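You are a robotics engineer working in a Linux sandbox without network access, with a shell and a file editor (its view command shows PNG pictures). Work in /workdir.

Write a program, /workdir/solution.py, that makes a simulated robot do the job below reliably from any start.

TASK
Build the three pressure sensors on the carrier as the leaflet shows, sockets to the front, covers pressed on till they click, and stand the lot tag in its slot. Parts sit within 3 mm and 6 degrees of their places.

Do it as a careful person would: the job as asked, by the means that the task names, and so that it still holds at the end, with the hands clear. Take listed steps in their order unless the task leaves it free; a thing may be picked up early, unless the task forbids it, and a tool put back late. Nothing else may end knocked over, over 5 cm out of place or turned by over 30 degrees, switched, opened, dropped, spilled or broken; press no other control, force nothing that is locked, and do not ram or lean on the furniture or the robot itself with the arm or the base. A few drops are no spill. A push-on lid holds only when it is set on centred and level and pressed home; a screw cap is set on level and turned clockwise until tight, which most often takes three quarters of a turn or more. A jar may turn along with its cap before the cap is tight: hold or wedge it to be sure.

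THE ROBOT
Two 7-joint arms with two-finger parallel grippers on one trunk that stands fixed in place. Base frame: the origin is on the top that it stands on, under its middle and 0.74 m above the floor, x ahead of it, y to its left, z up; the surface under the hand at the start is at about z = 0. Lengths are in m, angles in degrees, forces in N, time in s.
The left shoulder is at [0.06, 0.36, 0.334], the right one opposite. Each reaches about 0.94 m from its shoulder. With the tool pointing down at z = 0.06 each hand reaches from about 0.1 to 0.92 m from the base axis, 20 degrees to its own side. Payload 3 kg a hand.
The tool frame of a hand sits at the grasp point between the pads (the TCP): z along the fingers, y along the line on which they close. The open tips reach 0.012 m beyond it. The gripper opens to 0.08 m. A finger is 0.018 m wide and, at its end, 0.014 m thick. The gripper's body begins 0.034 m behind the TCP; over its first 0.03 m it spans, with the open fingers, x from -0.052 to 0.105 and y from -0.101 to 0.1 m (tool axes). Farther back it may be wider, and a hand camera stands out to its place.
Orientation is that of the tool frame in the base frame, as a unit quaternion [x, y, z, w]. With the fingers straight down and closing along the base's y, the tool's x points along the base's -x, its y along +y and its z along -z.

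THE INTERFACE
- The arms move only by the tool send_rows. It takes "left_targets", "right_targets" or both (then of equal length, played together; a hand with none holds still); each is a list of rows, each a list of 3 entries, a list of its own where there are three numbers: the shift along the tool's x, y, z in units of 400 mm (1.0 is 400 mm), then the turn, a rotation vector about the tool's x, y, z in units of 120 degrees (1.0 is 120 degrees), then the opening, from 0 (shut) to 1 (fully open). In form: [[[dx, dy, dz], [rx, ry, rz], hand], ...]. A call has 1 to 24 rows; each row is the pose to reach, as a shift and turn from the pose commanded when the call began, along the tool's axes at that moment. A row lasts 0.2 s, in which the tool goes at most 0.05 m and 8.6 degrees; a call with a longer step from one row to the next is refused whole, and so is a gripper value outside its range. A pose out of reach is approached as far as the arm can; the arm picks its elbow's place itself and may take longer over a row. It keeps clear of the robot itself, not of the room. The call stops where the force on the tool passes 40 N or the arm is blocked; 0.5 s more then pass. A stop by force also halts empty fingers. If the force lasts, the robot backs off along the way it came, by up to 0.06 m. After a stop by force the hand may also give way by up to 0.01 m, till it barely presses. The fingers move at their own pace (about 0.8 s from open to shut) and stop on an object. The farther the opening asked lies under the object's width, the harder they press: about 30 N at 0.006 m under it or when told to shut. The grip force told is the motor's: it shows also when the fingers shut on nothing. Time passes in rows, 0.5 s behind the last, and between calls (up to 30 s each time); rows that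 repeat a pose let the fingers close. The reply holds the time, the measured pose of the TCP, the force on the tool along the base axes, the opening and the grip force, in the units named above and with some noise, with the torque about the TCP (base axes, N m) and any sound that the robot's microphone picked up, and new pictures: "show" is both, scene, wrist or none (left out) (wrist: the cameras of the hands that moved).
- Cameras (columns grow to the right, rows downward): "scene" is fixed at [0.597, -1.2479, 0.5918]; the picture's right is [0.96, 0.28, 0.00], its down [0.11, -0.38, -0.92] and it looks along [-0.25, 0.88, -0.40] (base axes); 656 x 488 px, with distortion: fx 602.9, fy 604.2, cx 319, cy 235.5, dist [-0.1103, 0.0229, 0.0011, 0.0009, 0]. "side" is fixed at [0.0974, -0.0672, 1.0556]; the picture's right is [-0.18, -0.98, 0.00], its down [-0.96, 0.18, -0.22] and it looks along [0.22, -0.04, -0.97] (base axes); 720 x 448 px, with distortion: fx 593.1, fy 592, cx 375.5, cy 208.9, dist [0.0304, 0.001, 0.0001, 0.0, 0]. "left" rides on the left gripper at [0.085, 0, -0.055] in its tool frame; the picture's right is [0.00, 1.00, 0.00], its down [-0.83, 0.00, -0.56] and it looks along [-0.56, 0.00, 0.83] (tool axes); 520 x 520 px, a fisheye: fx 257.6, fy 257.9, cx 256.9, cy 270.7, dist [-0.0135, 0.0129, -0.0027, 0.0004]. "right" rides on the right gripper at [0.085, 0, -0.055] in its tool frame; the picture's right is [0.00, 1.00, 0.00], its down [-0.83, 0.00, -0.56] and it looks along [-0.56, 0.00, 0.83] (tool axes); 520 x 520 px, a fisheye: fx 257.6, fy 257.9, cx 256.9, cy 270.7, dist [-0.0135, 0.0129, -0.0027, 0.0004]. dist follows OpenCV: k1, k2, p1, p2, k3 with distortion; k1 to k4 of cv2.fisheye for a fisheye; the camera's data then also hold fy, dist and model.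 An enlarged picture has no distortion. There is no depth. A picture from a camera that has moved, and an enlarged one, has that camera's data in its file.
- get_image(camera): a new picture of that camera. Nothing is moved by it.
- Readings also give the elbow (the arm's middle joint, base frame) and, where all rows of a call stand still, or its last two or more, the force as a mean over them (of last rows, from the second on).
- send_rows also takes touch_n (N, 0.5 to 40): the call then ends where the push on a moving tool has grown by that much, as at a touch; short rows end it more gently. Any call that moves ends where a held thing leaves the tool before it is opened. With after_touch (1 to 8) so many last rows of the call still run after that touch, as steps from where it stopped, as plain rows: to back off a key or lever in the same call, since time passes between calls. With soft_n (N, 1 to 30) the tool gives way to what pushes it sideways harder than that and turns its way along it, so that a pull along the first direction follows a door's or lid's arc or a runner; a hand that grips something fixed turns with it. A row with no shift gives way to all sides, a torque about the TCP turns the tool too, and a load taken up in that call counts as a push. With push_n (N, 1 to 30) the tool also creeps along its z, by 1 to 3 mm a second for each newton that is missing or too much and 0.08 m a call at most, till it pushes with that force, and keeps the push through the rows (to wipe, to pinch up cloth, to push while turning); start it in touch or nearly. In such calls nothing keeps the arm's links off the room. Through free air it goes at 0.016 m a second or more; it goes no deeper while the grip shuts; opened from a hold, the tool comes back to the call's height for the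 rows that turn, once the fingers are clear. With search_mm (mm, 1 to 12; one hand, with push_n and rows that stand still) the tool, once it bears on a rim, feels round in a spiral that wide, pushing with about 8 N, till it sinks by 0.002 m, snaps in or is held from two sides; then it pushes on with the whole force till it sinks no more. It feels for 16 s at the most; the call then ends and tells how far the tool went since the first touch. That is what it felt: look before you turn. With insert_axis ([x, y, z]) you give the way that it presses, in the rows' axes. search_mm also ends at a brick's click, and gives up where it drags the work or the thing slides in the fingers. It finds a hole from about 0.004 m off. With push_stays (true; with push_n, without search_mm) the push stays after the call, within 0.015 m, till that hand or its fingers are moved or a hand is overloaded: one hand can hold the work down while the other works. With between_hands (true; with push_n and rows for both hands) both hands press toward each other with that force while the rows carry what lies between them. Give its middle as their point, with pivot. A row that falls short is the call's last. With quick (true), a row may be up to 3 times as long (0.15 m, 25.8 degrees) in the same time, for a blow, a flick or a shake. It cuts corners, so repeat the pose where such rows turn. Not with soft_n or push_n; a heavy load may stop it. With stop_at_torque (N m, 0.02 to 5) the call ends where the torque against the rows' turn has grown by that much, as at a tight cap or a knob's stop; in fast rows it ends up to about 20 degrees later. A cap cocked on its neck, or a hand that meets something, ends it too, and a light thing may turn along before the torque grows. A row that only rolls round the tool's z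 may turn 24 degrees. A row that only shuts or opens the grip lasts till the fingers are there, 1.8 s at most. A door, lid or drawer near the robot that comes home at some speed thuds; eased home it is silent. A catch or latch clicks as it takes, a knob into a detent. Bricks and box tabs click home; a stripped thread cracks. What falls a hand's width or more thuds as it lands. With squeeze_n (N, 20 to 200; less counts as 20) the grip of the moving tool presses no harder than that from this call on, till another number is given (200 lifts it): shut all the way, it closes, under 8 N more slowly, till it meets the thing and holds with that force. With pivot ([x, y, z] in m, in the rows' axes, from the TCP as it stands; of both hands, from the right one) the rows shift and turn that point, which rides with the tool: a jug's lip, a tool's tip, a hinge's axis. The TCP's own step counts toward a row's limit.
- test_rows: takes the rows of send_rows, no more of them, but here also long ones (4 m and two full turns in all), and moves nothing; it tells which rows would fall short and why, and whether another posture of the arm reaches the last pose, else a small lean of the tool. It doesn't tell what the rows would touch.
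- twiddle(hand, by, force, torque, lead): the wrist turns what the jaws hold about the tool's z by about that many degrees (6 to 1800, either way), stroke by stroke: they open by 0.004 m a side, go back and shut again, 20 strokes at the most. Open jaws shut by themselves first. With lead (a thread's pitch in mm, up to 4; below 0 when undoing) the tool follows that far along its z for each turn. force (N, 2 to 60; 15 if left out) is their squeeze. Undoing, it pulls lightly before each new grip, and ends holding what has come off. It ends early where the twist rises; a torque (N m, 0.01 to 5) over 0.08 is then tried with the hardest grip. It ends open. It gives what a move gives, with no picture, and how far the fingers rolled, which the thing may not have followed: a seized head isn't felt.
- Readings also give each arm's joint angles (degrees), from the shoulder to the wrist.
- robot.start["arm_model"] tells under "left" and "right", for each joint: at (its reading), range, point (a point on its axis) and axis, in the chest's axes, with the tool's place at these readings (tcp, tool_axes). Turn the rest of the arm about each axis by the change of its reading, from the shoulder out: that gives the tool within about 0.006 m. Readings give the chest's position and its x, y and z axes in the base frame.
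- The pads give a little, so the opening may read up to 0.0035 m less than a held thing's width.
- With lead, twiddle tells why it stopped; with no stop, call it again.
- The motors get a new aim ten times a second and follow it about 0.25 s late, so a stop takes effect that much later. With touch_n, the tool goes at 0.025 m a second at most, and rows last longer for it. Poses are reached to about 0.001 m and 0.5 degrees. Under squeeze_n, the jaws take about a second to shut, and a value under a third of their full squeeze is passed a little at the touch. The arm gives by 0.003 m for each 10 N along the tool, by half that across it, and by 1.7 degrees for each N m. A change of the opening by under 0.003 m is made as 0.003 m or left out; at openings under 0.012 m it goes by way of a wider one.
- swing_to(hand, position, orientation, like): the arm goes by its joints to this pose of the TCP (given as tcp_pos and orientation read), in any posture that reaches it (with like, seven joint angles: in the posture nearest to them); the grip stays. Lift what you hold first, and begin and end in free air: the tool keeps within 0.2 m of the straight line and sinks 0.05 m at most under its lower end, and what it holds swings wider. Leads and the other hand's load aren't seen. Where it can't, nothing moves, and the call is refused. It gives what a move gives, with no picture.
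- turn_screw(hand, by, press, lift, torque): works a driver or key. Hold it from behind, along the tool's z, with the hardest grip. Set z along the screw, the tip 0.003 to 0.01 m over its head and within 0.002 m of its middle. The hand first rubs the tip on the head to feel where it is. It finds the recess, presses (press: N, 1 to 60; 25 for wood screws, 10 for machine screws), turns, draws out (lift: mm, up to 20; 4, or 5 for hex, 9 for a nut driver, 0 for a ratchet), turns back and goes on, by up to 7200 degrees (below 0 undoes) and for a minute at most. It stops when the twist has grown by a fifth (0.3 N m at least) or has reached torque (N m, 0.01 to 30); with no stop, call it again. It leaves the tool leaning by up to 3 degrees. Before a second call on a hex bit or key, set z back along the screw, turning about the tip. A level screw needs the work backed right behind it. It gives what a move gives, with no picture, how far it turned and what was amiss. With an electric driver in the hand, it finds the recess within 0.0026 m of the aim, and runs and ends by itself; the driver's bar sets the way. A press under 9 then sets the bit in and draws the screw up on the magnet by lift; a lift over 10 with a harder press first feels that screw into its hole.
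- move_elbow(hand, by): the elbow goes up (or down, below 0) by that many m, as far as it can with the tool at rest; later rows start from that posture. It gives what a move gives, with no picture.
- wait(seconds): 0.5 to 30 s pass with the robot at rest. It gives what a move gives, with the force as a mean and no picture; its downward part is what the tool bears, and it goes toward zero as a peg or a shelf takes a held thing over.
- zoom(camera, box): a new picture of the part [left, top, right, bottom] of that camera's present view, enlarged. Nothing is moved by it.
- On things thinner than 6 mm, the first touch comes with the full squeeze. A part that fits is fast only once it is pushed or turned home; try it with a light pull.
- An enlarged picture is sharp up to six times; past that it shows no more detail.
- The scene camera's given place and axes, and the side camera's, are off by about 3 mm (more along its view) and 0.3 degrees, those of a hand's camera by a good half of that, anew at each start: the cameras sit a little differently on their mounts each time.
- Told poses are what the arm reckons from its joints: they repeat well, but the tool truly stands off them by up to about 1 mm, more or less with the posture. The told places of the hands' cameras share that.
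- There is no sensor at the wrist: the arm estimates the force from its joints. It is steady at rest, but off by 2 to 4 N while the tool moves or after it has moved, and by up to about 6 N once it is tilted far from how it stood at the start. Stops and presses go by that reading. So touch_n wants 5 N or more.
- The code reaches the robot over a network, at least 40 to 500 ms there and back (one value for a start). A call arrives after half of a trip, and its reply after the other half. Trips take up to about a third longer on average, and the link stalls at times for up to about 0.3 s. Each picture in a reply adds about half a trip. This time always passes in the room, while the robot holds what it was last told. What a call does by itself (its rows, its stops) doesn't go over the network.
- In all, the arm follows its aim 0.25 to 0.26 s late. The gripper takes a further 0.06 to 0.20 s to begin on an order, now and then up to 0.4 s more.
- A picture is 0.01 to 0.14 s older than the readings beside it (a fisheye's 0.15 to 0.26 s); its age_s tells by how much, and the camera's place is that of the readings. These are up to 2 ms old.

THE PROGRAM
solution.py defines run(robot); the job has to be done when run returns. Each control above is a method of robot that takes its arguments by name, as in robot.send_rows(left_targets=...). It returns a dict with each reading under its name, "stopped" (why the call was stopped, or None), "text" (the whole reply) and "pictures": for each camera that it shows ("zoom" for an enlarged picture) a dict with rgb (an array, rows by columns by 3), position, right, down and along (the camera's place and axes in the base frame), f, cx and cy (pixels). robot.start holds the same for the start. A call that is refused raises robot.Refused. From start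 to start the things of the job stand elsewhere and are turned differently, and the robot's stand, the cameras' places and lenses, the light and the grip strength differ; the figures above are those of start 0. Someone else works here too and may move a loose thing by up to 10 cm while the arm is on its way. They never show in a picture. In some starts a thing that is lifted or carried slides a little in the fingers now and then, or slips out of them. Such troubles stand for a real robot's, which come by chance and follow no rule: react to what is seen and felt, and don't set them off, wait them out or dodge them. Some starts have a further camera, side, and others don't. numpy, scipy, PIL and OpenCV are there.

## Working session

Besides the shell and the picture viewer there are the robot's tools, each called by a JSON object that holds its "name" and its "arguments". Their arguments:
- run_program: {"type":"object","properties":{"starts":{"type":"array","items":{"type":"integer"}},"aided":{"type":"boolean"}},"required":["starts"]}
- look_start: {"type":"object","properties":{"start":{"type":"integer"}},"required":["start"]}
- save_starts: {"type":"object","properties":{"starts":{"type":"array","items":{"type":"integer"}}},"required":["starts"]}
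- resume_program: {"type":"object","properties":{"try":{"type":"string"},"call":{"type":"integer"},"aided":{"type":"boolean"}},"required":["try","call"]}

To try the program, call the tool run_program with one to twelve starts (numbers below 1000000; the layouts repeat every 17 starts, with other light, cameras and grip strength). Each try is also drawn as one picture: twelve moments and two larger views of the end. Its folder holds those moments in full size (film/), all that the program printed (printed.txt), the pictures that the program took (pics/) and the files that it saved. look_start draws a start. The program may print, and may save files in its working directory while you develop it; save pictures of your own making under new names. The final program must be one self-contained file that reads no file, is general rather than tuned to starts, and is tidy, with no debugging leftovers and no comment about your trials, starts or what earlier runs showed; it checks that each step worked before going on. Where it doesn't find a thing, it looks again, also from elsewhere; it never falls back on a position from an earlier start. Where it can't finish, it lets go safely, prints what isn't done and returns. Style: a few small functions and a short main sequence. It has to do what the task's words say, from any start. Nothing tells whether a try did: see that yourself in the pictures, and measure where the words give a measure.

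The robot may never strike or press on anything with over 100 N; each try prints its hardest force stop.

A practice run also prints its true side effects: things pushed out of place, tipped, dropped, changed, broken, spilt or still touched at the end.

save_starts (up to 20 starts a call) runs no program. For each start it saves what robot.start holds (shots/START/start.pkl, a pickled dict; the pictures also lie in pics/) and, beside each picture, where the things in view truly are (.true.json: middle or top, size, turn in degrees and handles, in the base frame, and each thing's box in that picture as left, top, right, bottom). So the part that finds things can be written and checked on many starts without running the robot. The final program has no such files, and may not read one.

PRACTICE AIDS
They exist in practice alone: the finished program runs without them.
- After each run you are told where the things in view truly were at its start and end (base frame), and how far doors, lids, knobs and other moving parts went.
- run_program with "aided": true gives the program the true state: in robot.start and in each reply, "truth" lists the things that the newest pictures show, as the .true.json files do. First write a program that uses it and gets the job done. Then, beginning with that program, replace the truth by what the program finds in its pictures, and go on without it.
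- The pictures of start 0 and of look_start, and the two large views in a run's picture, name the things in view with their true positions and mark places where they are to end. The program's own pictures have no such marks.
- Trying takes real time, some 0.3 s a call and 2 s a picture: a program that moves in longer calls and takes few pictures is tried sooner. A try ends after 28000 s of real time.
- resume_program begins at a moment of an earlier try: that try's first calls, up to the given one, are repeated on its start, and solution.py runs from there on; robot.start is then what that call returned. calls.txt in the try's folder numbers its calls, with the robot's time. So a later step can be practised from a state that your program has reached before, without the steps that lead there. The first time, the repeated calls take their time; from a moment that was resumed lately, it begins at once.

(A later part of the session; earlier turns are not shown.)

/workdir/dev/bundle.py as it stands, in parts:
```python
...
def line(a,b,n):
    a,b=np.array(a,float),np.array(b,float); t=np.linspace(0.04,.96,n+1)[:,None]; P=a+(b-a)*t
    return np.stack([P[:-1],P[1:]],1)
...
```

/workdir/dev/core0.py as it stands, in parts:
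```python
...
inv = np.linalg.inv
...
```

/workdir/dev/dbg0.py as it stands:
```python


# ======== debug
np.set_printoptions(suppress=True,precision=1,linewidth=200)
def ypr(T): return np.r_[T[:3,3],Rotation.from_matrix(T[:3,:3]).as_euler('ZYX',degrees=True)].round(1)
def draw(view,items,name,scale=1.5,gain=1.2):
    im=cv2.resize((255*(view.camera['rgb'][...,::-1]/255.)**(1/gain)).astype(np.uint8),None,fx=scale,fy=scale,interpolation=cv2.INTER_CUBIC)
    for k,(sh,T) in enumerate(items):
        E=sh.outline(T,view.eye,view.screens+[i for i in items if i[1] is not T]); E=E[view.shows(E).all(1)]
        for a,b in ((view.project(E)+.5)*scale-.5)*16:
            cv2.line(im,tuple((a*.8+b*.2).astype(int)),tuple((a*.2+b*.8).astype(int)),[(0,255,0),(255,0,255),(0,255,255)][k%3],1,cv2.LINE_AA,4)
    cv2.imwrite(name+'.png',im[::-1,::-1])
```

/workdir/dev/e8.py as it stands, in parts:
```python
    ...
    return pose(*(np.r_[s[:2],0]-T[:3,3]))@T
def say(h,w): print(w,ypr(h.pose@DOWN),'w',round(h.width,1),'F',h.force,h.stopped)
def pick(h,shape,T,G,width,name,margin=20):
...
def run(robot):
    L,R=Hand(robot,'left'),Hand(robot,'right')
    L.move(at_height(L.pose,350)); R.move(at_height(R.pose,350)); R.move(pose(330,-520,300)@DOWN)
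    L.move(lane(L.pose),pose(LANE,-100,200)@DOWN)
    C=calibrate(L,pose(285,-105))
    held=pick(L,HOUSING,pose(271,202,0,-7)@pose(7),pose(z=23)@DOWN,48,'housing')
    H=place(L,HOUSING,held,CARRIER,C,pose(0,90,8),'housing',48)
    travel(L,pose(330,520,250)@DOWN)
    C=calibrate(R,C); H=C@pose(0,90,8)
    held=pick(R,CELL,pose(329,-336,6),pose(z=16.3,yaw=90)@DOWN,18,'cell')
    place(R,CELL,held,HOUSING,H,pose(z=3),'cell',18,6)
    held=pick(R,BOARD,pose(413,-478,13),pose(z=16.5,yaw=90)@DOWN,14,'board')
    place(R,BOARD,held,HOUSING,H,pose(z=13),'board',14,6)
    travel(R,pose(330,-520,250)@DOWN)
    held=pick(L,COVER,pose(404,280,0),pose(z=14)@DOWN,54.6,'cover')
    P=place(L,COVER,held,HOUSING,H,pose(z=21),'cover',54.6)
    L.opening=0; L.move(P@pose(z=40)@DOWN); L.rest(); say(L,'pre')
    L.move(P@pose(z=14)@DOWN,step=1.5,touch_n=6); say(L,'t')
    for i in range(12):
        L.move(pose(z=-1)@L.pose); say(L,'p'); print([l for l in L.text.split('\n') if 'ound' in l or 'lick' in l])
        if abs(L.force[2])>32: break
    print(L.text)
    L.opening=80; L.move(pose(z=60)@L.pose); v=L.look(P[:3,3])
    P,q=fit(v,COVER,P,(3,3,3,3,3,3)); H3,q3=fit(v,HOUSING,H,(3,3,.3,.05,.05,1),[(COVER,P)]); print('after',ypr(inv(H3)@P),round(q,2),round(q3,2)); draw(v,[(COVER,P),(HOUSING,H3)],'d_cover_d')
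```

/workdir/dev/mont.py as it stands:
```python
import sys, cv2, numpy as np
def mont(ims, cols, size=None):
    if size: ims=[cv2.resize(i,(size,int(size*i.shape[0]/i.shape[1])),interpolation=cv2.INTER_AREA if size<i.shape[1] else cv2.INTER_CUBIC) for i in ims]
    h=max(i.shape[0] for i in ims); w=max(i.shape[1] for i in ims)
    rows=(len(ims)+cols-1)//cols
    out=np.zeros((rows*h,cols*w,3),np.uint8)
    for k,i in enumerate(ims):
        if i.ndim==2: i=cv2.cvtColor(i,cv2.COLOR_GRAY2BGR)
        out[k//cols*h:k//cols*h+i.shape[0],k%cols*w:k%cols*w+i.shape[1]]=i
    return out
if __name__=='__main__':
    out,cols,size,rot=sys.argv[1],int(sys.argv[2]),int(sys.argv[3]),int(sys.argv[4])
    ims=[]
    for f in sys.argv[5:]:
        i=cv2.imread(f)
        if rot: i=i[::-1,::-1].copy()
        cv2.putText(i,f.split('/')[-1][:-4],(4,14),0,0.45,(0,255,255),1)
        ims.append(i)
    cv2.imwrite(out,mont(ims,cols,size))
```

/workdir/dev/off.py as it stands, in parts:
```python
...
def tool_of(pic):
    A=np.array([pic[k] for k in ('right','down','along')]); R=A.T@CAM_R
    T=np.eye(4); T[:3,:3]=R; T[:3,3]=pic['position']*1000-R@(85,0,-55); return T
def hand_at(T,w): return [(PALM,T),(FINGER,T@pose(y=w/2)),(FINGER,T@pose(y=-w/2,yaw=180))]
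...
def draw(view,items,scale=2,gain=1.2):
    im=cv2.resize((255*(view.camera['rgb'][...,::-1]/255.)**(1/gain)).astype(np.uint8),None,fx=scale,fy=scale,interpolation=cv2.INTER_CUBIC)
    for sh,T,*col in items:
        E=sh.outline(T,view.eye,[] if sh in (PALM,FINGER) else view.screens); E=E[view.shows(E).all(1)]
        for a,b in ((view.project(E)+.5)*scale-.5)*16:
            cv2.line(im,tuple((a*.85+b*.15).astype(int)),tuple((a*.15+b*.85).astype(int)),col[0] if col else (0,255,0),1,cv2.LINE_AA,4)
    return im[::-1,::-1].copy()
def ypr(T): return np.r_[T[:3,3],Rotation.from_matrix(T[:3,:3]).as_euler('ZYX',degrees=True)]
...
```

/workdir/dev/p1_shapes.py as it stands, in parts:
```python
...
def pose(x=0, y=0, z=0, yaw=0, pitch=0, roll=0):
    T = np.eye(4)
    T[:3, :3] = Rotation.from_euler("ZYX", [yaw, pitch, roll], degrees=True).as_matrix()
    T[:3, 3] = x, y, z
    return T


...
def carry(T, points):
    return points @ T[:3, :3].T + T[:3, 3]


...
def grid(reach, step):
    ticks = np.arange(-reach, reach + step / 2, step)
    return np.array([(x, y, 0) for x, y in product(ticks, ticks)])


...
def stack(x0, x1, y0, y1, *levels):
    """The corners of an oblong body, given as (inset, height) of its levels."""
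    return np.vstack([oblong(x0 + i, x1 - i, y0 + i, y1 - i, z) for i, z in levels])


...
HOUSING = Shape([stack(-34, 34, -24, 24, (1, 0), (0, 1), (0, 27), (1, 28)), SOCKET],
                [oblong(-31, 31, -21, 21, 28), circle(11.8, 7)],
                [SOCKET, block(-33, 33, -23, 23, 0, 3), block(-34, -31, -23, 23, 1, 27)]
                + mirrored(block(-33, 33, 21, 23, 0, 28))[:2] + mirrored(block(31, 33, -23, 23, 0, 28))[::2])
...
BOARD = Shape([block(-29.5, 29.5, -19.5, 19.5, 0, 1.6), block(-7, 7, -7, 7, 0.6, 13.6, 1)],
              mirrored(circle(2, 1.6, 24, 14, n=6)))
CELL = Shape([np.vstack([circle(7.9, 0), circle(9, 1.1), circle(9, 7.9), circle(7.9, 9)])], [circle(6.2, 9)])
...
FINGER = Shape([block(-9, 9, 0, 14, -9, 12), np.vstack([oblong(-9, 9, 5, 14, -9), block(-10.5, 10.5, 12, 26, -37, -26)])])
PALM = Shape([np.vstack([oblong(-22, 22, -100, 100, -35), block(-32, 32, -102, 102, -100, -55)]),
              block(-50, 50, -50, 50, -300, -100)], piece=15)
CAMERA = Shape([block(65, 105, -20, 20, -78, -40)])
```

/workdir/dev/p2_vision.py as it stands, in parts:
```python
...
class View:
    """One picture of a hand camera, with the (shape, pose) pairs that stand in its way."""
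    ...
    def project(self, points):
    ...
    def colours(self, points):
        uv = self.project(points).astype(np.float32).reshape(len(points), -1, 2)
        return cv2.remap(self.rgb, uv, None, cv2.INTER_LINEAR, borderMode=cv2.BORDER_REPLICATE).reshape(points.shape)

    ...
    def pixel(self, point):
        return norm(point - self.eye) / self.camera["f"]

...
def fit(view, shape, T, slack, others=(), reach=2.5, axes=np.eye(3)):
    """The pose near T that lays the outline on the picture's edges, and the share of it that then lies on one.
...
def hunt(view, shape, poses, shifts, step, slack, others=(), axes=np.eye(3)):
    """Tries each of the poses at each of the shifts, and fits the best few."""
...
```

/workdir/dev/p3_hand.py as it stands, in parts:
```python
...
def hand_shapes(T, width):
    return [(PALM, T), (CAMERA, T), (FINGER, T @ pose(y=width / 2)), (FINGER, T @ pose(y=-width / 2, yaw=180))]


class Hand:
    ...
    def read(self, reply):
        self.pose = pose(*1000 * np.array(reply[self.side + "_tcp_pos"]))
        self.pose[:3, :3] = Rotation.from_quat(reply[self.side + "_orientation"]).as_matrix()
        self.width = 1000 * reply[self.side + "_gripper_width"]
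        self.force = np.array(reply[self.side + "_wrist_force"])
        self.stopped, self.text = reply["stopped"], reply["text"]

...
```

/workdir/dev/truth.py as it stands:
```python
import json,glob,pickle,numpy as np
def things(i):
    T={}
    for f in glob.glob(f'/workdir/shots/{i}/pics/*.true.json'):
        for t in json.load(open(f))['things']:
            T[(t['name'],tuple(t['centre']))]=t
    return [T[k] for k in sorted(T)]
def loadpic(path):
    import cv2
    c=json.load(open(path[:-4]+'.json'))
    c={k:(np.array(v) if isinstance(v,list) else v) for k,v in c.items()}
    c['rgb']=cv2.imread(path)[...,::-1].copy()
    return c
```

```bash
cd /workdir; head -60 runs/009_start0/printed.txt | cut -c1-150; ls runs/009_start0 runs/009_start0/pics | tr '\n' ' '
```

```text
cal [ 285. -105.    0.    0.    0.    0.] 0.0
cal [ 285. -105.    0.    0.    0.    0.] 0.0
[ 285. -105.    0.    0.   -0.]
housing seen [277.9 201.1   0.  -12.    0.    0. ] 0.0 free z 0.0
down [278.3 201.1  23.  -11.9  -0.1  -0.3] w 68.0 F [-0.3  0.3 -0.1] None
shut [278.3 201.1  22.9 -11.9  -0.1  -0.3] w 48.6 F [0.  0.3 0.7] None
up [278.4 200.7  73.6 -11.9  -0.2   0. ] w 48.6 F [0.2 1.3 0.1] None
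hover [285.2 -14.9  73.1  -0.1  -0.2  -0.6] w 47.5 F [-0.2  1.3  0. ] None
housing held [-0.  0.  0. -0.  0. -0.] 0.0
host [0. 0. 0. 0. 0. 0.] 0.0
above [284.7 -14.9  46.4  -0.1  -0.1  -0.1] w 47.5 F [0.6 1.2 0.6] None
touch [285.5 -15.1  31.3   0.3  -0.1  -0.1] w 47.5 F [ 0.3  0.8 -0.3] stopped in row 14 (left hand): the force on the tool changed by as much as was a
off [ 0.1 -0.   0.4  0.3  0.   0.2]
open [285.4 -15.1  31.4   0.5  -0.2  -0.3] w 58.5 F [ 0.1  0.3 -0.7] None
after [ 0. 90.  8.  0.  0.  0.] 0.0 0.0
cal [ 285. -105.    0.    0.    0.    0.] 0.0
cal [ 285. -105.    0.    0.    0.    0.] 0.0
[ 285. -105.   -0.   -0.   -0.]
cell seen [ 329. -336.    6.   -5.    0.    0.] 0.0 free z 6.0
down [ 329.  -335.8   22.2   85.1    0.     0.3] w 37.6 F [0.  0.1 1.5] None
shut [ 329.  -335.8   22.1   85.1    0.     0.3] w 16.3 F [0.  0.1 1.4] None
up [ 328.4 -336.2   65.9   85.2    0.     0.3] w 16.3 F [-0.3  0.   0.4] None
hover [285.1 -14.9  67.3  90.2  -0.1   0.2] w 16.3 F [-0.2  1.2  0.1] None
cell held [ 0. -0.  0. -0.  0. -0.] 0.0
host [0. 0. 0. 0. 0. 0.] 0.0
above [285.2 -14.5  42.6  89.7  -0.1   0.2] w 16.3 F [-0.6  0.1  0.6] None
touch [284.7 -14.6  28.   90.2  -0.    0.5] w 16.3 F [ 0.  -0.1  2.9] stopped in row 14 (right hand): the force on the tool changed by as much as was 
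off [-0.3  0.2  0.9  0.1  0.2  0. ]
open [284.8 -14.6  28.   90.2  -0.    0.5] w 24.3 F [0.3 0.3 1.8] None
after [0. 0. 3. 0. 0. 0.] 0.0 0.0
board seen [ 413. -478.   13.   -5.    0.    0.] 0.0 free z 13.0
down [ 413.1 -477.6   29.8   85.1   -0.3   -0.2] w 34.2 F [-0.4 -0.4  0.7] None
shut [ 413.  -477.6   29.8   85.1   -0.3   -0.2] w 13.3 F [-0.4 -0.4  0.6] None
up [ 413.4 -478.2   67.    85.1   -0.3   -0.2] w 13.3 F [0.7 2.2 0.5] None
hover [283.8 -14.5  64.6  90.2   0.1  -0.2] w 13.3 F [ 0.1 -0.5  1.8] None
board held [0. 0. 0. 0. 0. 0.] 0.0
host [0. 0. 0. 0. 0. 0.] 0.0
above [284.5 -14.7  53.3  90.2  -0.4  -0.2] w 13.3 F [-0.7  0.6  1.2] None
touch [285.1 -14.5  38.   90.1  -0.3  -0.2] w 13.3 F [-1.7  0.4  2.3] stopped in row 14 (right hand): the force on the tool changed by as much as was 
off [0.1 0.1 0.2 0.  0.1 0.1]
open [285.1 -14.6  38.   90.1  -0.3  -0.2] w 20.1 F [-1.6  0.5  1.2] None
after [ 0.  0. 13.  0.  0.  0.] 0.0 0.0
cover seen [404. 280.   0.  -5.   0.   0.] 0.0 free z 0.0
down [403.9 280.4  14.5  -5.    0.1  -0. ] w 74.5 F [0.  0.9 1.4] None
shut [404.  280.4  14.5  -5.   -0.   -0.2] w 55.5 F [0.  1.3 1.1] None
up [403.1 279.9  64.2  -5.   -0.   -0.2] w 55.5 F [ 0.  -0.1 -0.4] None
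hover [285.6 -14.3  63.6   0.1  -0.2  -0.2] w 55.5 F [ 1.6  0.3 -0.5] None
cover held [-0.  0. -0.  0.  0.  0.] 0.0
host [0. 0. 0. 0. 0. 0.] 0.0
above [284.8 -14.8  59.4   0.   -0.2  -0.2] w 55.5 F [0.9 1.2 0.2] None
touch [284.9 -14.7  49.7   0.   -0.2  -0.2] w 55.1 F [0.8 1.5 1. ] stopped in row 9 (left hand): the force on the tool changed by as much as was asked
off [-0.  -0.1  6.2  0.  -0.2 -0. ]
open [285.1 -14.8  49.9   0.    0.5   0. ] w 65.4 F [ 1.   1.5 -0.4] None
after [ 0.  0. 21.  0.  0.  0.] 0.0 0.0
pre [285.3 -15.4  69.6   0.1  -0.2   0.1] w 0.0 F [-0.1  0.7  0. ] None
t [284.8 -15.2  53.    0.1  -0.2   0.1] w 0.0 F [-0.9  0.2  1.6] stopped in row 14 (left hand): the force on the tool changed by as much as was asked;
p [284.9 -15.3  52.9   0.1  -0.2   0.1] w 0.0 F [-1.1  0.6  3.7] None
[]
p [284.9 -15.5  52.8   0.1  -0.2   0.1] w 0.0 F [-1.8  1.1  6.6] None
[]
runs/009_start0: calls.txt d_board_a.png d_board_b.png d_board_c.png d_cal_left0.png d_cal_left90.png d_cal_right0.png d_cal_right90.png d_cell_a.png d_cell_b.png d_cell_c.png d_cover_a.png d_cover_b.png d_cover_c.png d_cover_d.png d_housing_a.png d_housing_b.png d_housing_c.png film film.png pics printed.txt solution.py  runs/009_start0/pics: 000_left.json 000_left.png 000_right.json 000_right.png 000_scene.json 000_scene.png 000_side.json 000_side.png 009_left.json 009_left.png 013_left.json 013_left.png 017_left.json 017_left.png 026_zoom.json 026_zoom.png 031_zoom.json 031_zoom.png 035_zoom.json 035_zoom.png 043_right.json 043_right.png 047_right.json 047_right.png 051_right.json 051_right.png 060_zoom.json 060_zoom.png 065_zoom.json 065_zoom.png 069_zoom.json 069_zoom.png 073_right.json 073_right.png 082_zoom.json 082_zoom.png 087_zoom.json 087_zoom.png 091_zoom.json 091_zoom.png 097_left.json 097_left.png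 106_zoom.json 106_zoom.png 110_zoom.json 110_zoom.png 115_zoom.json 115_zoom.png 135_zoom.json 135_zoom.png 
```

```bash
cd /workdir; python3 - <<'E'
s=open('dev/p3_hand.py').read()
s=s.replace("return [(PALM, T), (CAMERA, T), (FINGER,","return [(PALM, T), (FINGER,")
open('dev/p3_hand.py','w').write(s)
s=open('dev/e8.py').read()
s=s.replace("""print([l for l in L.text.split('\\n') if 'ound' in l or 'lick' in l])
        if abs(L.force[2])>32: break
    print(L.text)""","""print([l for l in L.text.split('\\n') if not l.startswith(('left','right','chest','time'))])
        if abs(L.force[2])>35: break""").replace("range(12)","range(15)")
s=s.replace("h.force,h.stopped)","h.force,(h.stopped or '')[:18])")
open('dev/e8.py','w').write(s)
E
cat dev/p1_shapes.py dev/p2_vision.py dev/p3_hand.py dev/dbg0.py dev/e8.py > solution.py; cd runs/009_start0/pics; python3 /workdir/dev/mont.py /workdir/v/a.png 4 400 1 026_zoom.png 031_zoom.png 060_zoom.png 069_zoom.png 082_zoom.png 091_zoom.png 106_zoom.png 110_zoom.png 115_zoom.png 135_zoom.png 051_right.png 073_right.png
```

```text
(no output)
```

View /workdir/v/a.png

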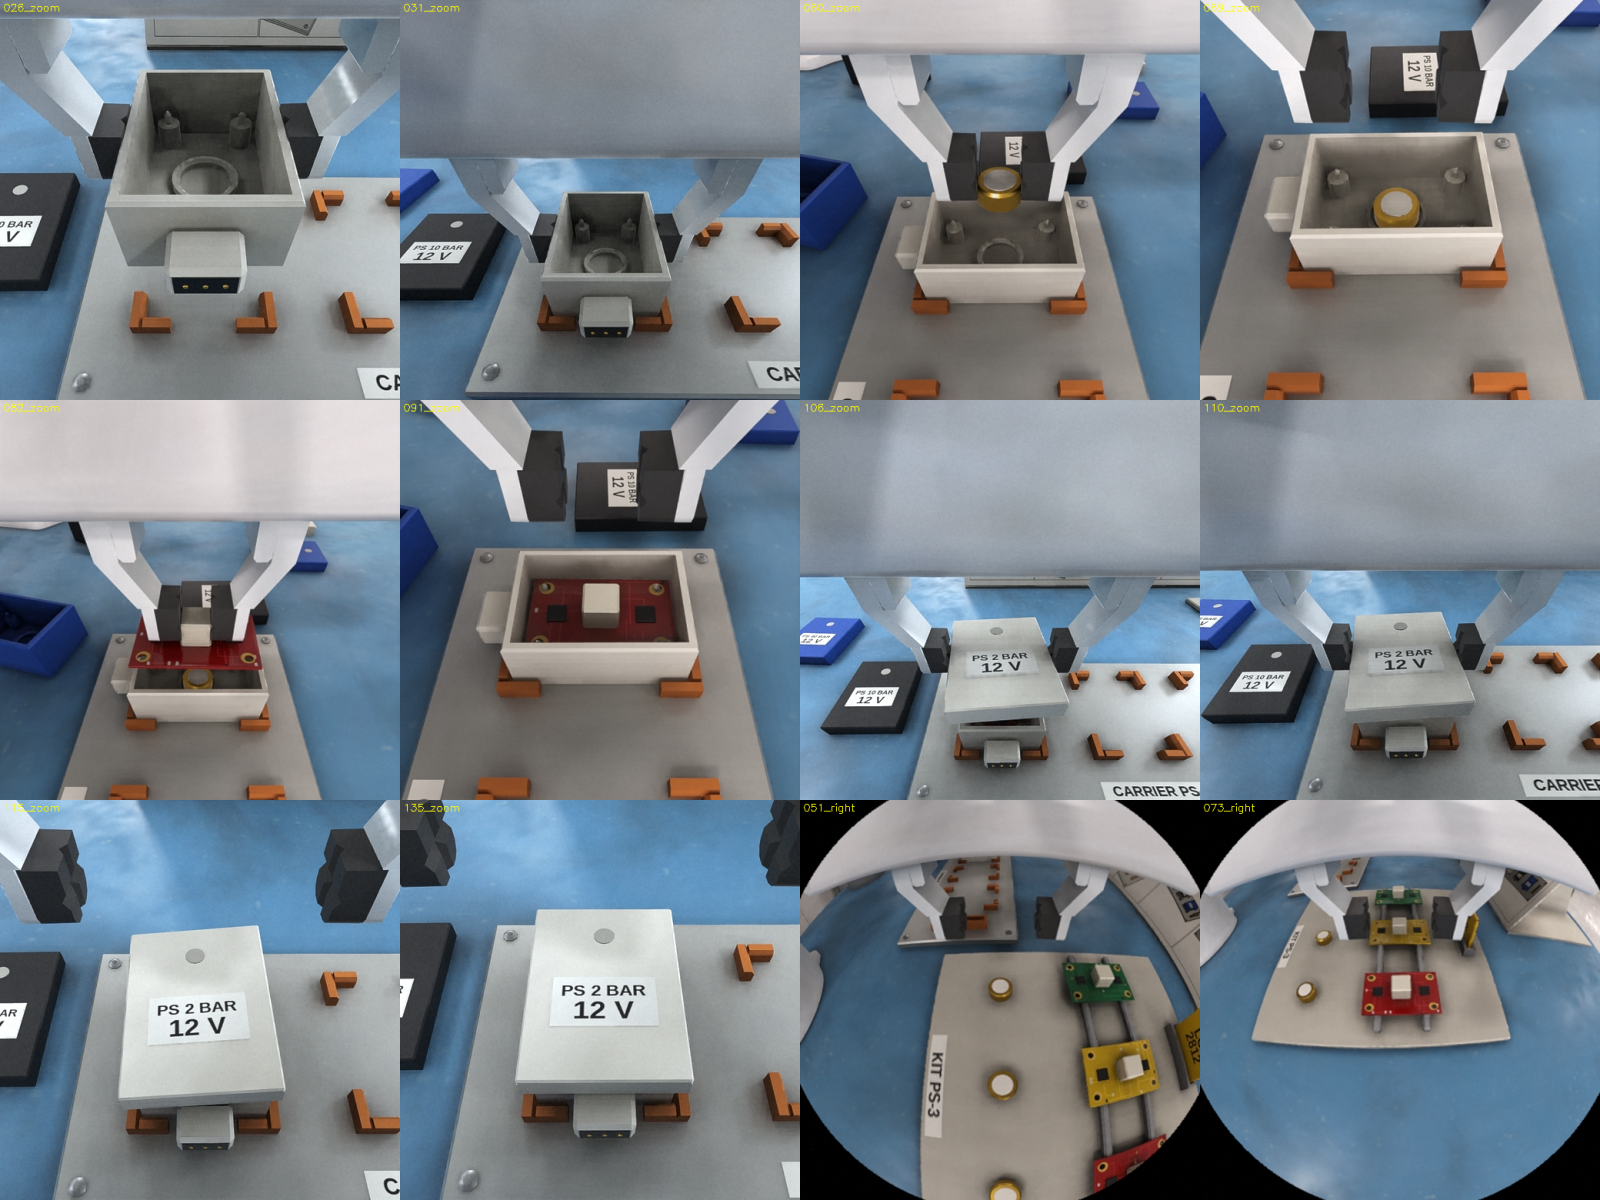

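{"name": "run_program", "arguments": {"starts": [0]}}

```text
start 0: the program ran to its end; ended at 167 s after 113 calls; force stops 0; side effects: none; picture: runs/010_start0/film.png
truly, at the start (base frame, m): lot tag middle [0.478, -0.402, 0.027], turned -89.0 degrees; white sensor housing middle [0.271, 0.202, 0.014], turned -97.0 degrees; pressure cell middle [0.329, -0.336, 0.01], turned -89.0 degrees; red sensor board middle [0.413, -0.478, 0.02], turned -89.0 degrees; black sensor housing middle [0.161, 0.237, 0.014], turned -118.0 degrees; pressure cell middle [0.33, -0.406, 0.01], turned -89.0 degrees; green sensor board middle [0.409, -0.33, 0.02], turned -89.0 degrees; blue sensor housing middle [0.149, 0.034, 0.014], turned -105.0 degrees; pressure cell middle [0.332, -0.476, 0.01], turned -89.0 degrees; yellow sensor board middle [0.411, -0.404, 0.02], turned -89.0 degrees; white sensor cover middle [0.404, 0.28, 0.005], turned -90.0 degrees; black sensor cover middle [0.306, 0.088, 0.005], turned -89.0 degrees; blue sensor cover middle [0.388, 0.182, 0.005], turned -92.0 degrees; leaflet middle [0.638, -0.168, 0.133], turned -89.0 degrees; sensor parts holder middle [0.388, -0.404, 0.008], turned -89.0 degrees
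truly, at the end (base frame, m): lot tag middle [0.478, -0.402, 0.027], turned -89.0 degrees; white sensor housing middle [0.278, -0.015, 0.022], turned -90.0 degrees; pressure cell middle [0.285, -0.015, 0.016], turned -87.0 degrees; red sensor board middle [0.286, -0.014, 0.028], turned -90.0 degrees; black sensor housing middle [0.161, 0.237, 0.014], turned -118.0 degrees; pressure cell middle [0.33, -0.406, 0.01], turned -89.0 degrees; green sensor board middle [0.409, -0.33, 0.02], turned -89.0 degrees; blue sensor housing middle [0.149, 0.034, 0.014], turned -105.0 degrees; pressure cell middle [0.332, -0.476, 0.01], turned -89.0 degrees; yellow sensor board middle [0.411, -0.404, 0.02], turned -89.0 degrees; white sensor cover middle [0.285, -0.015, 0.034], turned -90.0 degrees; black sensor cover middle [0.306, 0.088, 0.005], turned -89.0 degrees; blue sensor cover middle [0.388, 0.182, 0.005], turned -92.0 degrees; sensor parts holder middle [0.388, -0.404, 0.008], turned -89.0 degrees; leaflet middle [0.638, -0.168, 0.133], turned -89.0 degrees
 0.1    0.2] w 13.3 F [-0.9 -0.6  1.1] 
up [ 413.6 -478.4   66.3   91.5   -0.     0.2] w 13.3 F [-0.1  0.4  0.5] 
hover [285.8 -14.9  66.5  90.2   0.2   0.2] w 13.3 F [-0.3  0.4  1.1] 
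board held [-0.1  0.1  0.4 -0.6 -0.3  0. ] 0.91
host [ 0.  -0.5  0.1 -0.3 -0.  -0. ] 0.72
above [285.5 -16.7  52.2  90.2   0.1   0.2] w 13.3 F [ 0.1 -0.1  0.8] 
touch [286.5 -15.8  36.9  90.1   0.2   0.7] w 13.3 F [-0.7 -0.7  3.1] stopped in row 13 
off [ 0.6  0.1  0.1 -0.   0.1 -0.1]
open [286.5 -15.8  36.8  90.1   0.2   0.7] w 20.1 F [-0.4 -0.4  1.4] 
after [ 0.7 -0.1 12.9  0.6 -0.3 -1.9] 0.63 0.83
cover seen [404.5 279.    0.1   0.2   0.   -0. ] 0.84 free z 0.1
down [404.6 279.5  13.9   0.3   0.1   0.2] w 74.5 F [-0.2  0.9  0.7] 
shut [404.6 279.5  13.9   0.3   0.1   0.2] w 54.0 F [-0.4  0.4  1.4] 
up [403.7 279.3  63.9   0.2   0.1   0.2] w 54.0 F [-0.2  0.4  0.5] 
hover [286.3 -14.5  64.7   0.2   0.1   0.2] w 54.0 F [0.  1.6 0. ] 
cover held [ 0.5 -0.3  0.2  0.1 -0.1 -0.1] 0.8
host [ 1.  -1.1  0.2  0.2  0.  -0. ] 0.93
above [286.2 -15.7  58.6  -0.3   0.1   0.2] w 54.0 F [0.3 1.2 0.7] 
touch [286.2 -15.5  43.9   0.3   0.1   0.2] w 54.0 F [0.2 1.6 2.9] stopped in row 13 
off [ 0.  -0.   1.1  0.2 -0.1 -0.1]
open [286.2 -15.5  43.9   0.3   0.1   0.2] w 65.0 F [0.5 1.2 0.5] 
after [ 0.5 -0.4 22.4  0.  -0.  -0.1] 0.86 0.98
pre [287.  -16.1  70.3  -0.2   0.5  -0.2] w 0.0 F [-0.1  0.4  1. ] 
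t [286.8 -16.1  52.9  -0.1   0.    0. ] w 0.0 F [0.  0.2 1.5] stopped in row 15 
p [286.8 -16.1  52.8  -0.1   0.    0. ] w 0.0 F [-0.4  0.6  3.7] 
[]
p [286.9 -16.2  52.7  -0.1   0.    0. ] w 0.0 F [-0.9  1.3  6.6] 
[]
p [287.  -16.3  52.6  -0.2  -0.    0. ] w 0.0 F [-1.3  1.9  9.5] 
[]
p [287.  -16.5  52.5  -0.1  -0.   -0.1] w 0.0 F [-2.1  2.7 12.9] 
[]
p [287.  -16.5  52.4  -0.1  -0.1  -0.2] w 0.0 F [-2.1  1.1 15.2] 
[]
p [287.  -16.2  52.3  -0.1  -0.1  -0.2] w 0.0 F [-2.7  1.7 18.1] 
[]
p [287.  -16.3  52.3  -0.1  -0.1  -0.2] w 0.0 F [-2.6  1.5 18.1] 
[]
p [286.7 -16.   51.4  -0.2  -0.1  -0.1] w 0.0 F [-2.7  2.5 18.7] 
['heard: snap']
p [286.7 -16.2  51.3  -0.1  -0.1  -0.1] w 0.0 F [-3.1  4.8 21.8] 
[]
p [286.7 -16.2  51.3  -0.2  -0.1  -0.2] w 0.0 F [-2.7  3.7 24.2] 
[]
p [286.7 -16.2  51.2  -0.2  -0.1  -0.2] w 0.0 F [-3.2  4.4 27.2] 
[]
p [286.7 -16.3  51.2  -0.2  -0.1  -0.2] w 0.0 F [-3.8  5.3 30.4] 
[]
p [286.7 -16.3  51.1  -0.2  -0.2  -0.2] w 0.0 F [-4.3  6.1 33.6] 
[]
p [286.7 -16.3  51.1  -0.2  -0.2  -0.2] w 0.0 F [-4.7  7.  36.6] 
[]
after [ 0.1 -0.1 21.6 -0.   0.1 -0.1] 0.81 0.95
```

```bash
cd /workdir; head -36 runs/010_start0/printed.txt | cut -c1-110; cd runs/010_start0; python3 /workdir/dev/mont.py /workdir/v/a.png 3 520 0 d_cal_right90.png d_housing_b.png d_cell_b.png d_cell_c.png d_board_b.png d_board_c.png
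```

```text
cal [ 284.5 -105.1   -0.8   -0.     0.     0. ] 0.81
cal [ 283.9 -107.3   -0.8    0.     0.    -0. ] 0.8
[ 285.3 -106.5   -1.4    0.8   -0.8]
housing seen [279.  199.8  -0.2  -7.    0.   -0. ] 0.88 free z -0.3
down [279.5 200.   23.3  -6.8  -0.   -0.3] w 68.0 F [-0.1  0.1  0.1] 
shut [279.4 200.2  23.1  -6.8   0.2  -0. ] w 47.5 F [-0.1  0.6  0.7] 
up [279.7 200.   73.   -6.8   0.    0.3] w 47.5 F [-0.5  1.3  0.3] 
hover [284.5 -15.7  74.7  -0.    0.3  -0.2] w 47.5 F [0.5 0.9 0.3] 
housing held [-0.1 -0.3 -0.3  0.1  0.1 -0.2] 0.93
host [ 0.2  0.8 -0.5 -0.   0.  -0. ] 0.88
above [285.6 -15.4  46.8   0.1  -0.    0.3] w 47.5 F [0.2 0.4 0. ] 
touch [286.3 -15.5  30.8   0.1   0.1   0.2] w 47.5 F [-0.4  0.4  0. ] stopped in row 14 
off [ 0.4 -0.4 -0.2  0.  -0.1  0. ]
open [285.8 -15.6  31.    0.1   0.3   0.1] w 58.5 F [ 0.2  0.2 -0.1] 
after [ 0.4 89.5  8.2 -0.   0.1  0.1] 0.93 0.83
cal [ 285.  -105.3    0.4   -0.1    0.1   -0. ] 0.66
cal [ 285.3 -104.8    0.7   -0.1    0.    -0. ] 0.7
[ 285.4 -105.2   -0.1   -0.4    0.6]
cell seen [ 329.1 -336.4    5.9   -5.2    0.     0. ] 0.95 free z 4.7
down [ 329.2 -336.6   22.3   84.8    0.2   -0. ] w 38.0 F [0.5 0.4 1.1] 
shut [ 329.2 -336.6   22.2   84.8    0.2   -0. ] w 16.3 F [0.4 0.4 1.2] 
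up [ 328.7 -336.8   66.3   84.9    0.2   -0. ] w 16.3 F [-0.1  0.  -0.4] 
hover [285.3 -15.3  66.8  90.    0.3   0.2] w 16.3 F [-0.7  1.1  0.2] 
cell held [ 0.1  2.4 -1.4  0.   0.   2. ] 0.97
host [-0.  -0.4  0.1  0.1 -0.  -0. ] 0.82
above [285.5 -17.3  45.4  90.    1.7  -0.2] w 16.3 F [-0.2  0.3  0.2] 
touch [286.2 -17.   32.9  90.    2.4   0.2] w 16.3 F [-0.7 -0.1  1. ] stopped in row 11 
off [ 0.6  0.5  4.   0.   0.1 -0.2]
open [284.9 -17.9  33.   90.1   2.4   0.2] w 24.3 F [-0.7  0.   0.6] 
after [ 0.   0.7  2.8  0.   0.3 -0.5] 0.98 0.8
board seen [ 413.8 -478.1   12.8    1.4    0.    -0. ] 0.73 free z 12.3
down [ 413.5 -478.4   28.7   91.5    0.1    0.2] w 34.2 F [-0.2 -1.1  1.2] 
shut [ 413.8 -478.3   28.9   91.3    0.1    0.2] w 13.3 F [-0.9 -0.6  1.1] 
up [ 413.6 -478.4   66.3   91.5   -0.     0.2] w 13.3 F [-0.1  0.4  0.5] 
hover [285.8 -14.9  66.5  90.2   0.2   0.2] w 13.3 F [-0.3  0.4  1.1] 
board held [-0.1  0.1  0.4 -0.6 -0.3  0. ] 0.91
```

View /workdir/v/a.png

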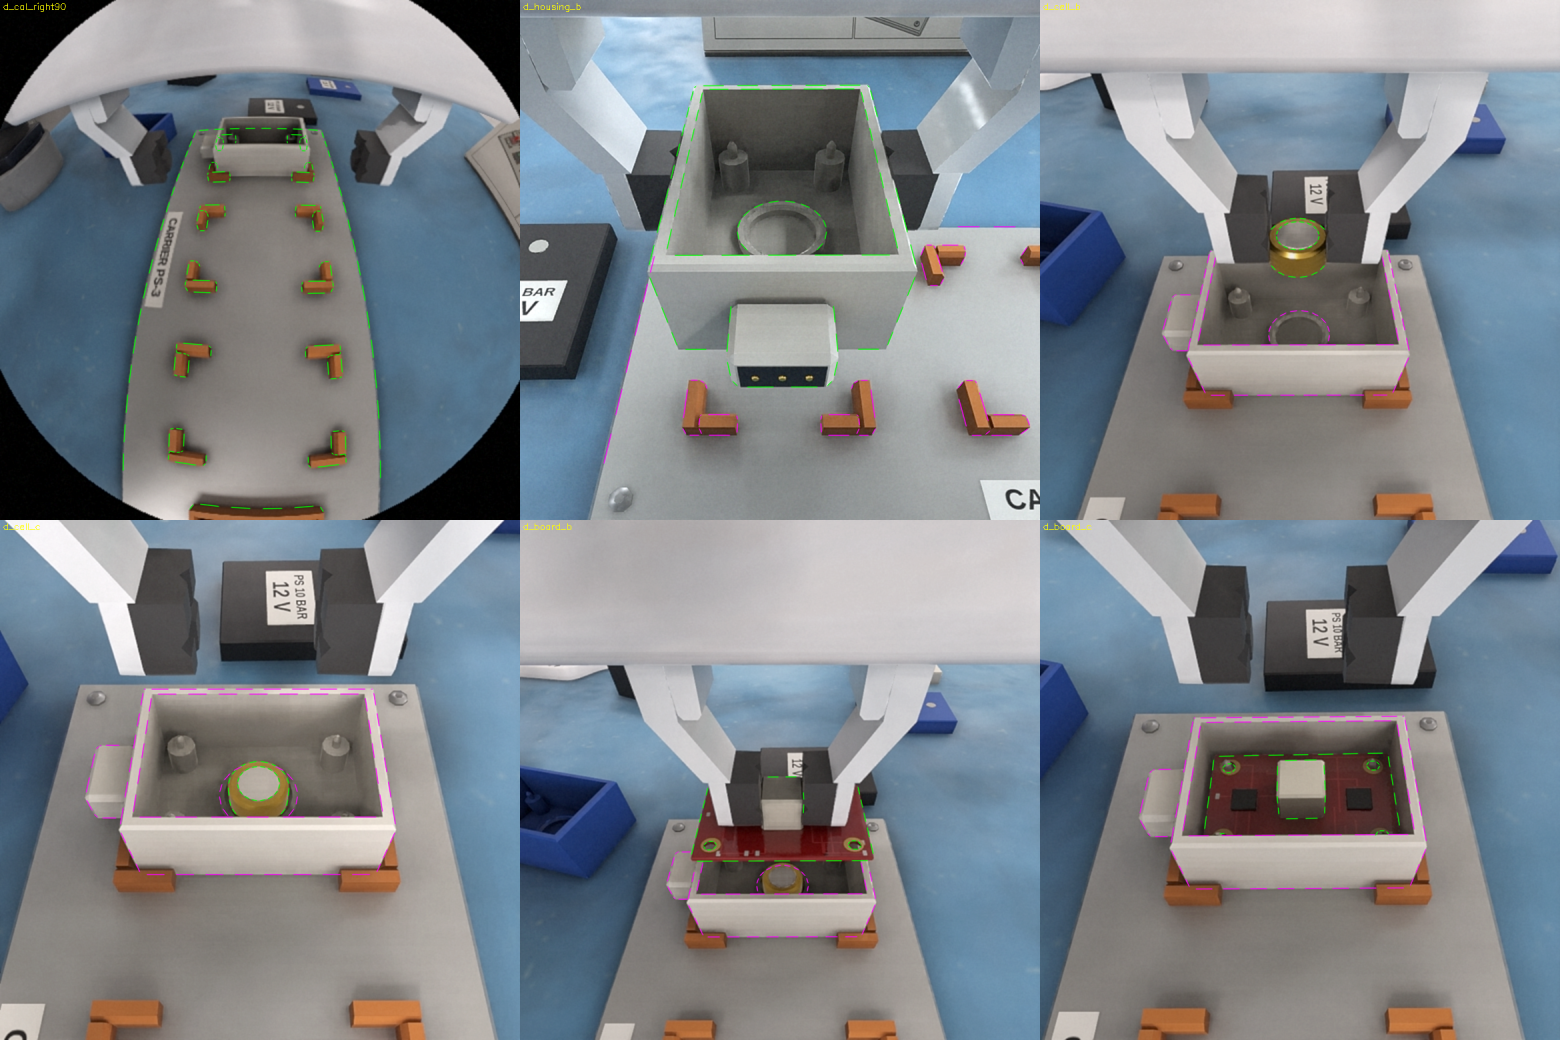

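```bash
cd /workdir/dev; ls ../runs/010_start0/pics/*zoom.png | tr '\n' ' '; cat > t4.py <<'E'
from off import *
ims=[]
def crop(v,T,sh,half=14):
    im=draw(v,[(sh,T)],scale=6)[::-1,::-1]; c=carry(T,sh.middle); u=(v.project(c)+.5)*6; h=int(half/v.pixel(c)*6)
    return cv2.resize(im[int(u[1])-h:int(u[1])+h,int(u[0])-h:int(u[0])+h][::-1,::-1],(520,520),interpolation=cv2.INTER_AREA)
for f,w in (('060',16.3),('065',16.3),('069',24)):
    p=loadpic(f'/workdir/runs/010_start0/pics/{f}_zoom.png'); T=tool_of(p); v=View(p,T[:3,:3]@(-.1,-.4,.6),hand_at(T,w))
    P=T@inv(pose(z=16.3,yaw=90)@pose(pitch=180)) if f!='069' else pose(285.5,-15,11)
    P1,q=hunt(v,CELL,[P],grid(4,1),1,(3,3,.1,.1,.1,.1)); P2,q2=fit(v,CELL,P1,(3,3,5,.1,.1,.1)); print(ypr(P1)-ypr(P),q,ypr(P2)-ypr(P),q2)
    ims.append(crop(v,P1,CELL))
cv2.imwrite('/workdir/v/a.png',mont(ims,3))
E
python3 t4.py
```

```text
../runs/010_start0/pics/026_zoom.png ../runs/010_start0/pics/031_zoom.png ../runs/010_start0/pics/035_zoom.png ../runs/010_start0/pics/060_zoom.png ../runs/010_start0/pics/065_zoom.png ../runs/010_start0/pics/069_zoom.png ../runs/010_start0/pics/082_zoom.png ../runs/010_start0/pics/087_zoom.png ../runs/010_start0/pics/091_zoom.png ../runs/010_start0/pics/106_zoom.png ../runs/010_start0/pics/110_zoom.png ../runs/010_start0/pics/115_zoom.png ../runs/010_start0/pics/137_zoom.png [-0.68 -0.43 -0.02 -0.    0.    0.  ] 0.7001884165474259 [-1.34 -0.72  0.38  0.    0.    0.01] 0.42363622878991714
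[-1.37 -0.51  0.01  0.   -0.    0.01] 0.24166312889539807 [-1.62 -4.85  3.31  0.   -0.    0.01] 0.3727477199124908
[-0.    0.   -0.    0.    0.   -0.01] 0.8606966418448759 [-0.    0.18 -0.25  0.    0.01 -0.01] 0.862986314192228
```

View /workdir/v/a.png

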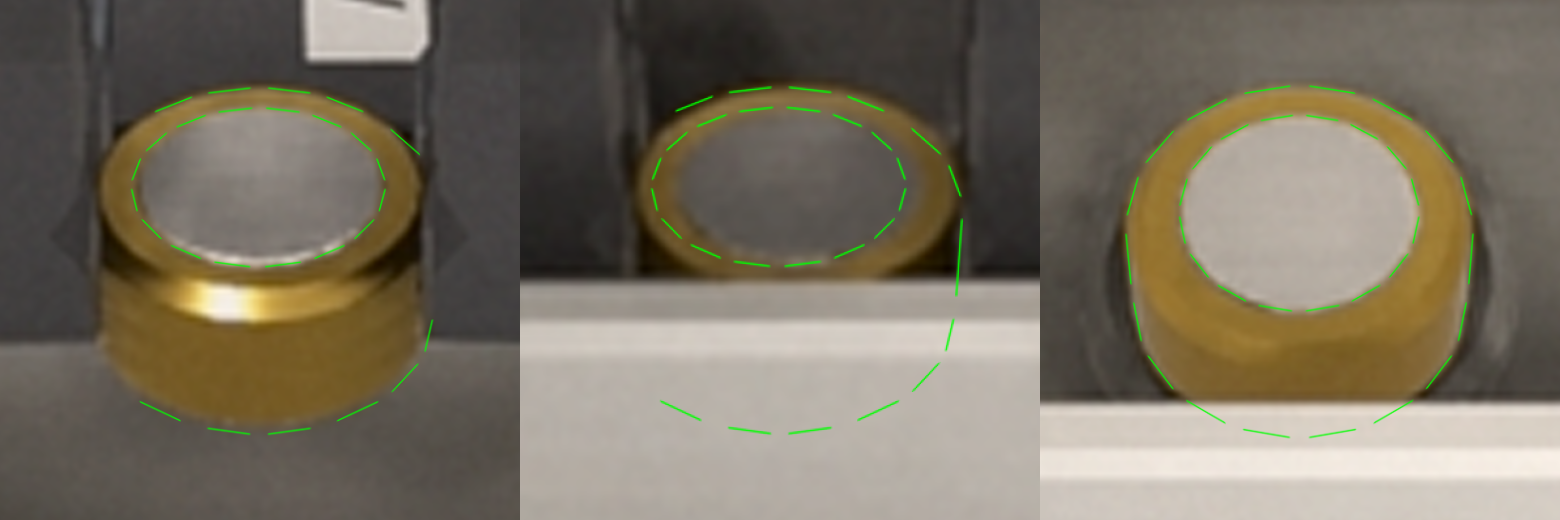

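```bash
cd /workdir/dev; cat > t4.py <<'E'
from off import *
ims=[]
def crop(v,items,c,half=22):
    im=draw(v,items,scale=6)[::-1,::-1]; u=(v.project(c)+.5)*6; h=int(half/v.pixel(c)*6)
    return cv2.resize(im[int(u[1])-h:int(u[1])+h,int(u[0])-h:int(u[0])+h][::-1,::-1],(600,600),interpolation=cv2.INTER_AREA)
for run,f,w,sh,z in (('009','060',16.3,CELL,16.3),('010','060',16.3,CELL,16.3),('010','082',13.3,BOARD,16)):
    p=loadpic(f'/workdir/runs/{run}_start0/pics/{f}_zoom.png'); T=tool_of(p); v=View(p,T[:3,:3]@(-.1,-.4,.6),[])
    print({k:p[k] for k in p if k!='rgb'})
    P=T@inv(pose(z=z,yaw=90)@pose(pitch=180))
    ims.append(crop(v,[(sh,P)]+[(a,b,(255,0,255)) for a,b in hand_at(T,w)[1:]],T[:3,3]+(0,0,-8)))
cv2.imwrite('/workdir/v/a.png',mont(ims,3))
E
python3 t4.py
```

```text
{'position': array([ 0.29, -0.1 ,  0.12]), 'right': array([-1., -0.,  0.]), 'down': array([-0.  ,  0.83,  0.56]), 'along': array([-0.  ,  0.56, -0.83]), 'f': 348.5, 'cx': 257.2, 'cy': 162.3, 'age_s': 0.194}
{'position': array([ 0.29, -0.1 ,  0.12]), 'right': array([-1.,  0.,  0.]), 'down': array([0.  , 0.83, 0.56]), 'along': array([-0.  ,  0.56, -0.83]), 'f': 349.1, 'cx': 258.3, 'cy': 160.0, 'age_s': 0.194}
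{'position': array([ 0.29, -0.1 ,  0.12]), 'right': array([-1.  ,  0.01,  0.  ]), 'down': array([0.01, 0.83, 0.56]), 'along': array([ 0.  ,  0.56, -0.83]), 'f': 294.5, 'cx': 254.7, 'cy': 132.9, 'age_s': 0.203}
```

View /workdir/v/a.png

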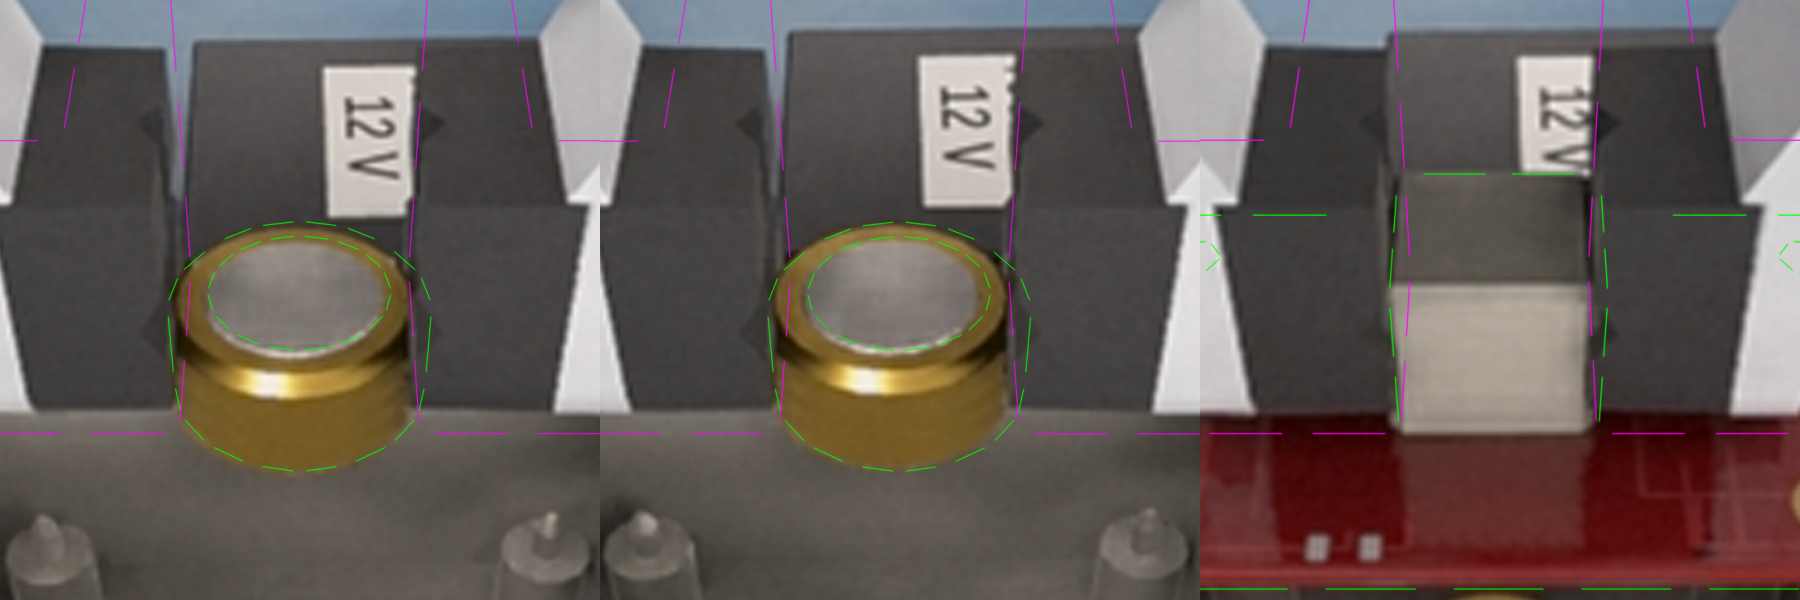

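```bash
cd /workdir/dev; cat > t5.py <<'E'
from off import *
ims=[]
for run,f,P0 in (('010','091',pose(286,-15,21)),('009','091',pose(286,-15,21))):
    p=loadpic(f'/workdir/runs/{run}_start0/pics/{f}_zoom.png'); T=tool_of(p); v=View(p,T[:3,:3]@(-.1,-.4,.6),hand_at(T,20))
    H,q=fit(v,HOUSING,pose(285.5,-15,8),(3,3,.1,.1,.1,2)); P,q=fit(v,BOARD,H@pose(z=13),(3,3,.1,.1,.1,2),[(HOUSING,H)]); print(ypr(inv(H)@P),q)
    g=np.stack(np.meshgrid(np.arange(-35,35,.1),np.arange(25,-25,-.1)),-1); g=np.dstack([g,np.full(g.shape[:2],1.6)])
    im=(255*(v.colours(carry(P,g))[...,::-1]/255)**.6).astype(np.uint8).copy()
    for x in range(-30,31,10): cv2.line(im,(350+x*10,0),(350+x*10,12),(0,255,0)); 
    for y in range(-20,21,10): cv2.line(im,(0,250-y*10),(12,250-y*10),(0,255,0))
    ims.append(im)
cv2.imwrite('/workdir/v/a.png',mont(ims,2))
E
python3 t5.py
```

```text
[ 0.72  0.02 12.99  0.05  0.01 -0.01] 0.6542601612890085
[ 0.3   0.37 12.98 -0.79 -0.01 -0.03] 0.6312624281279038
```

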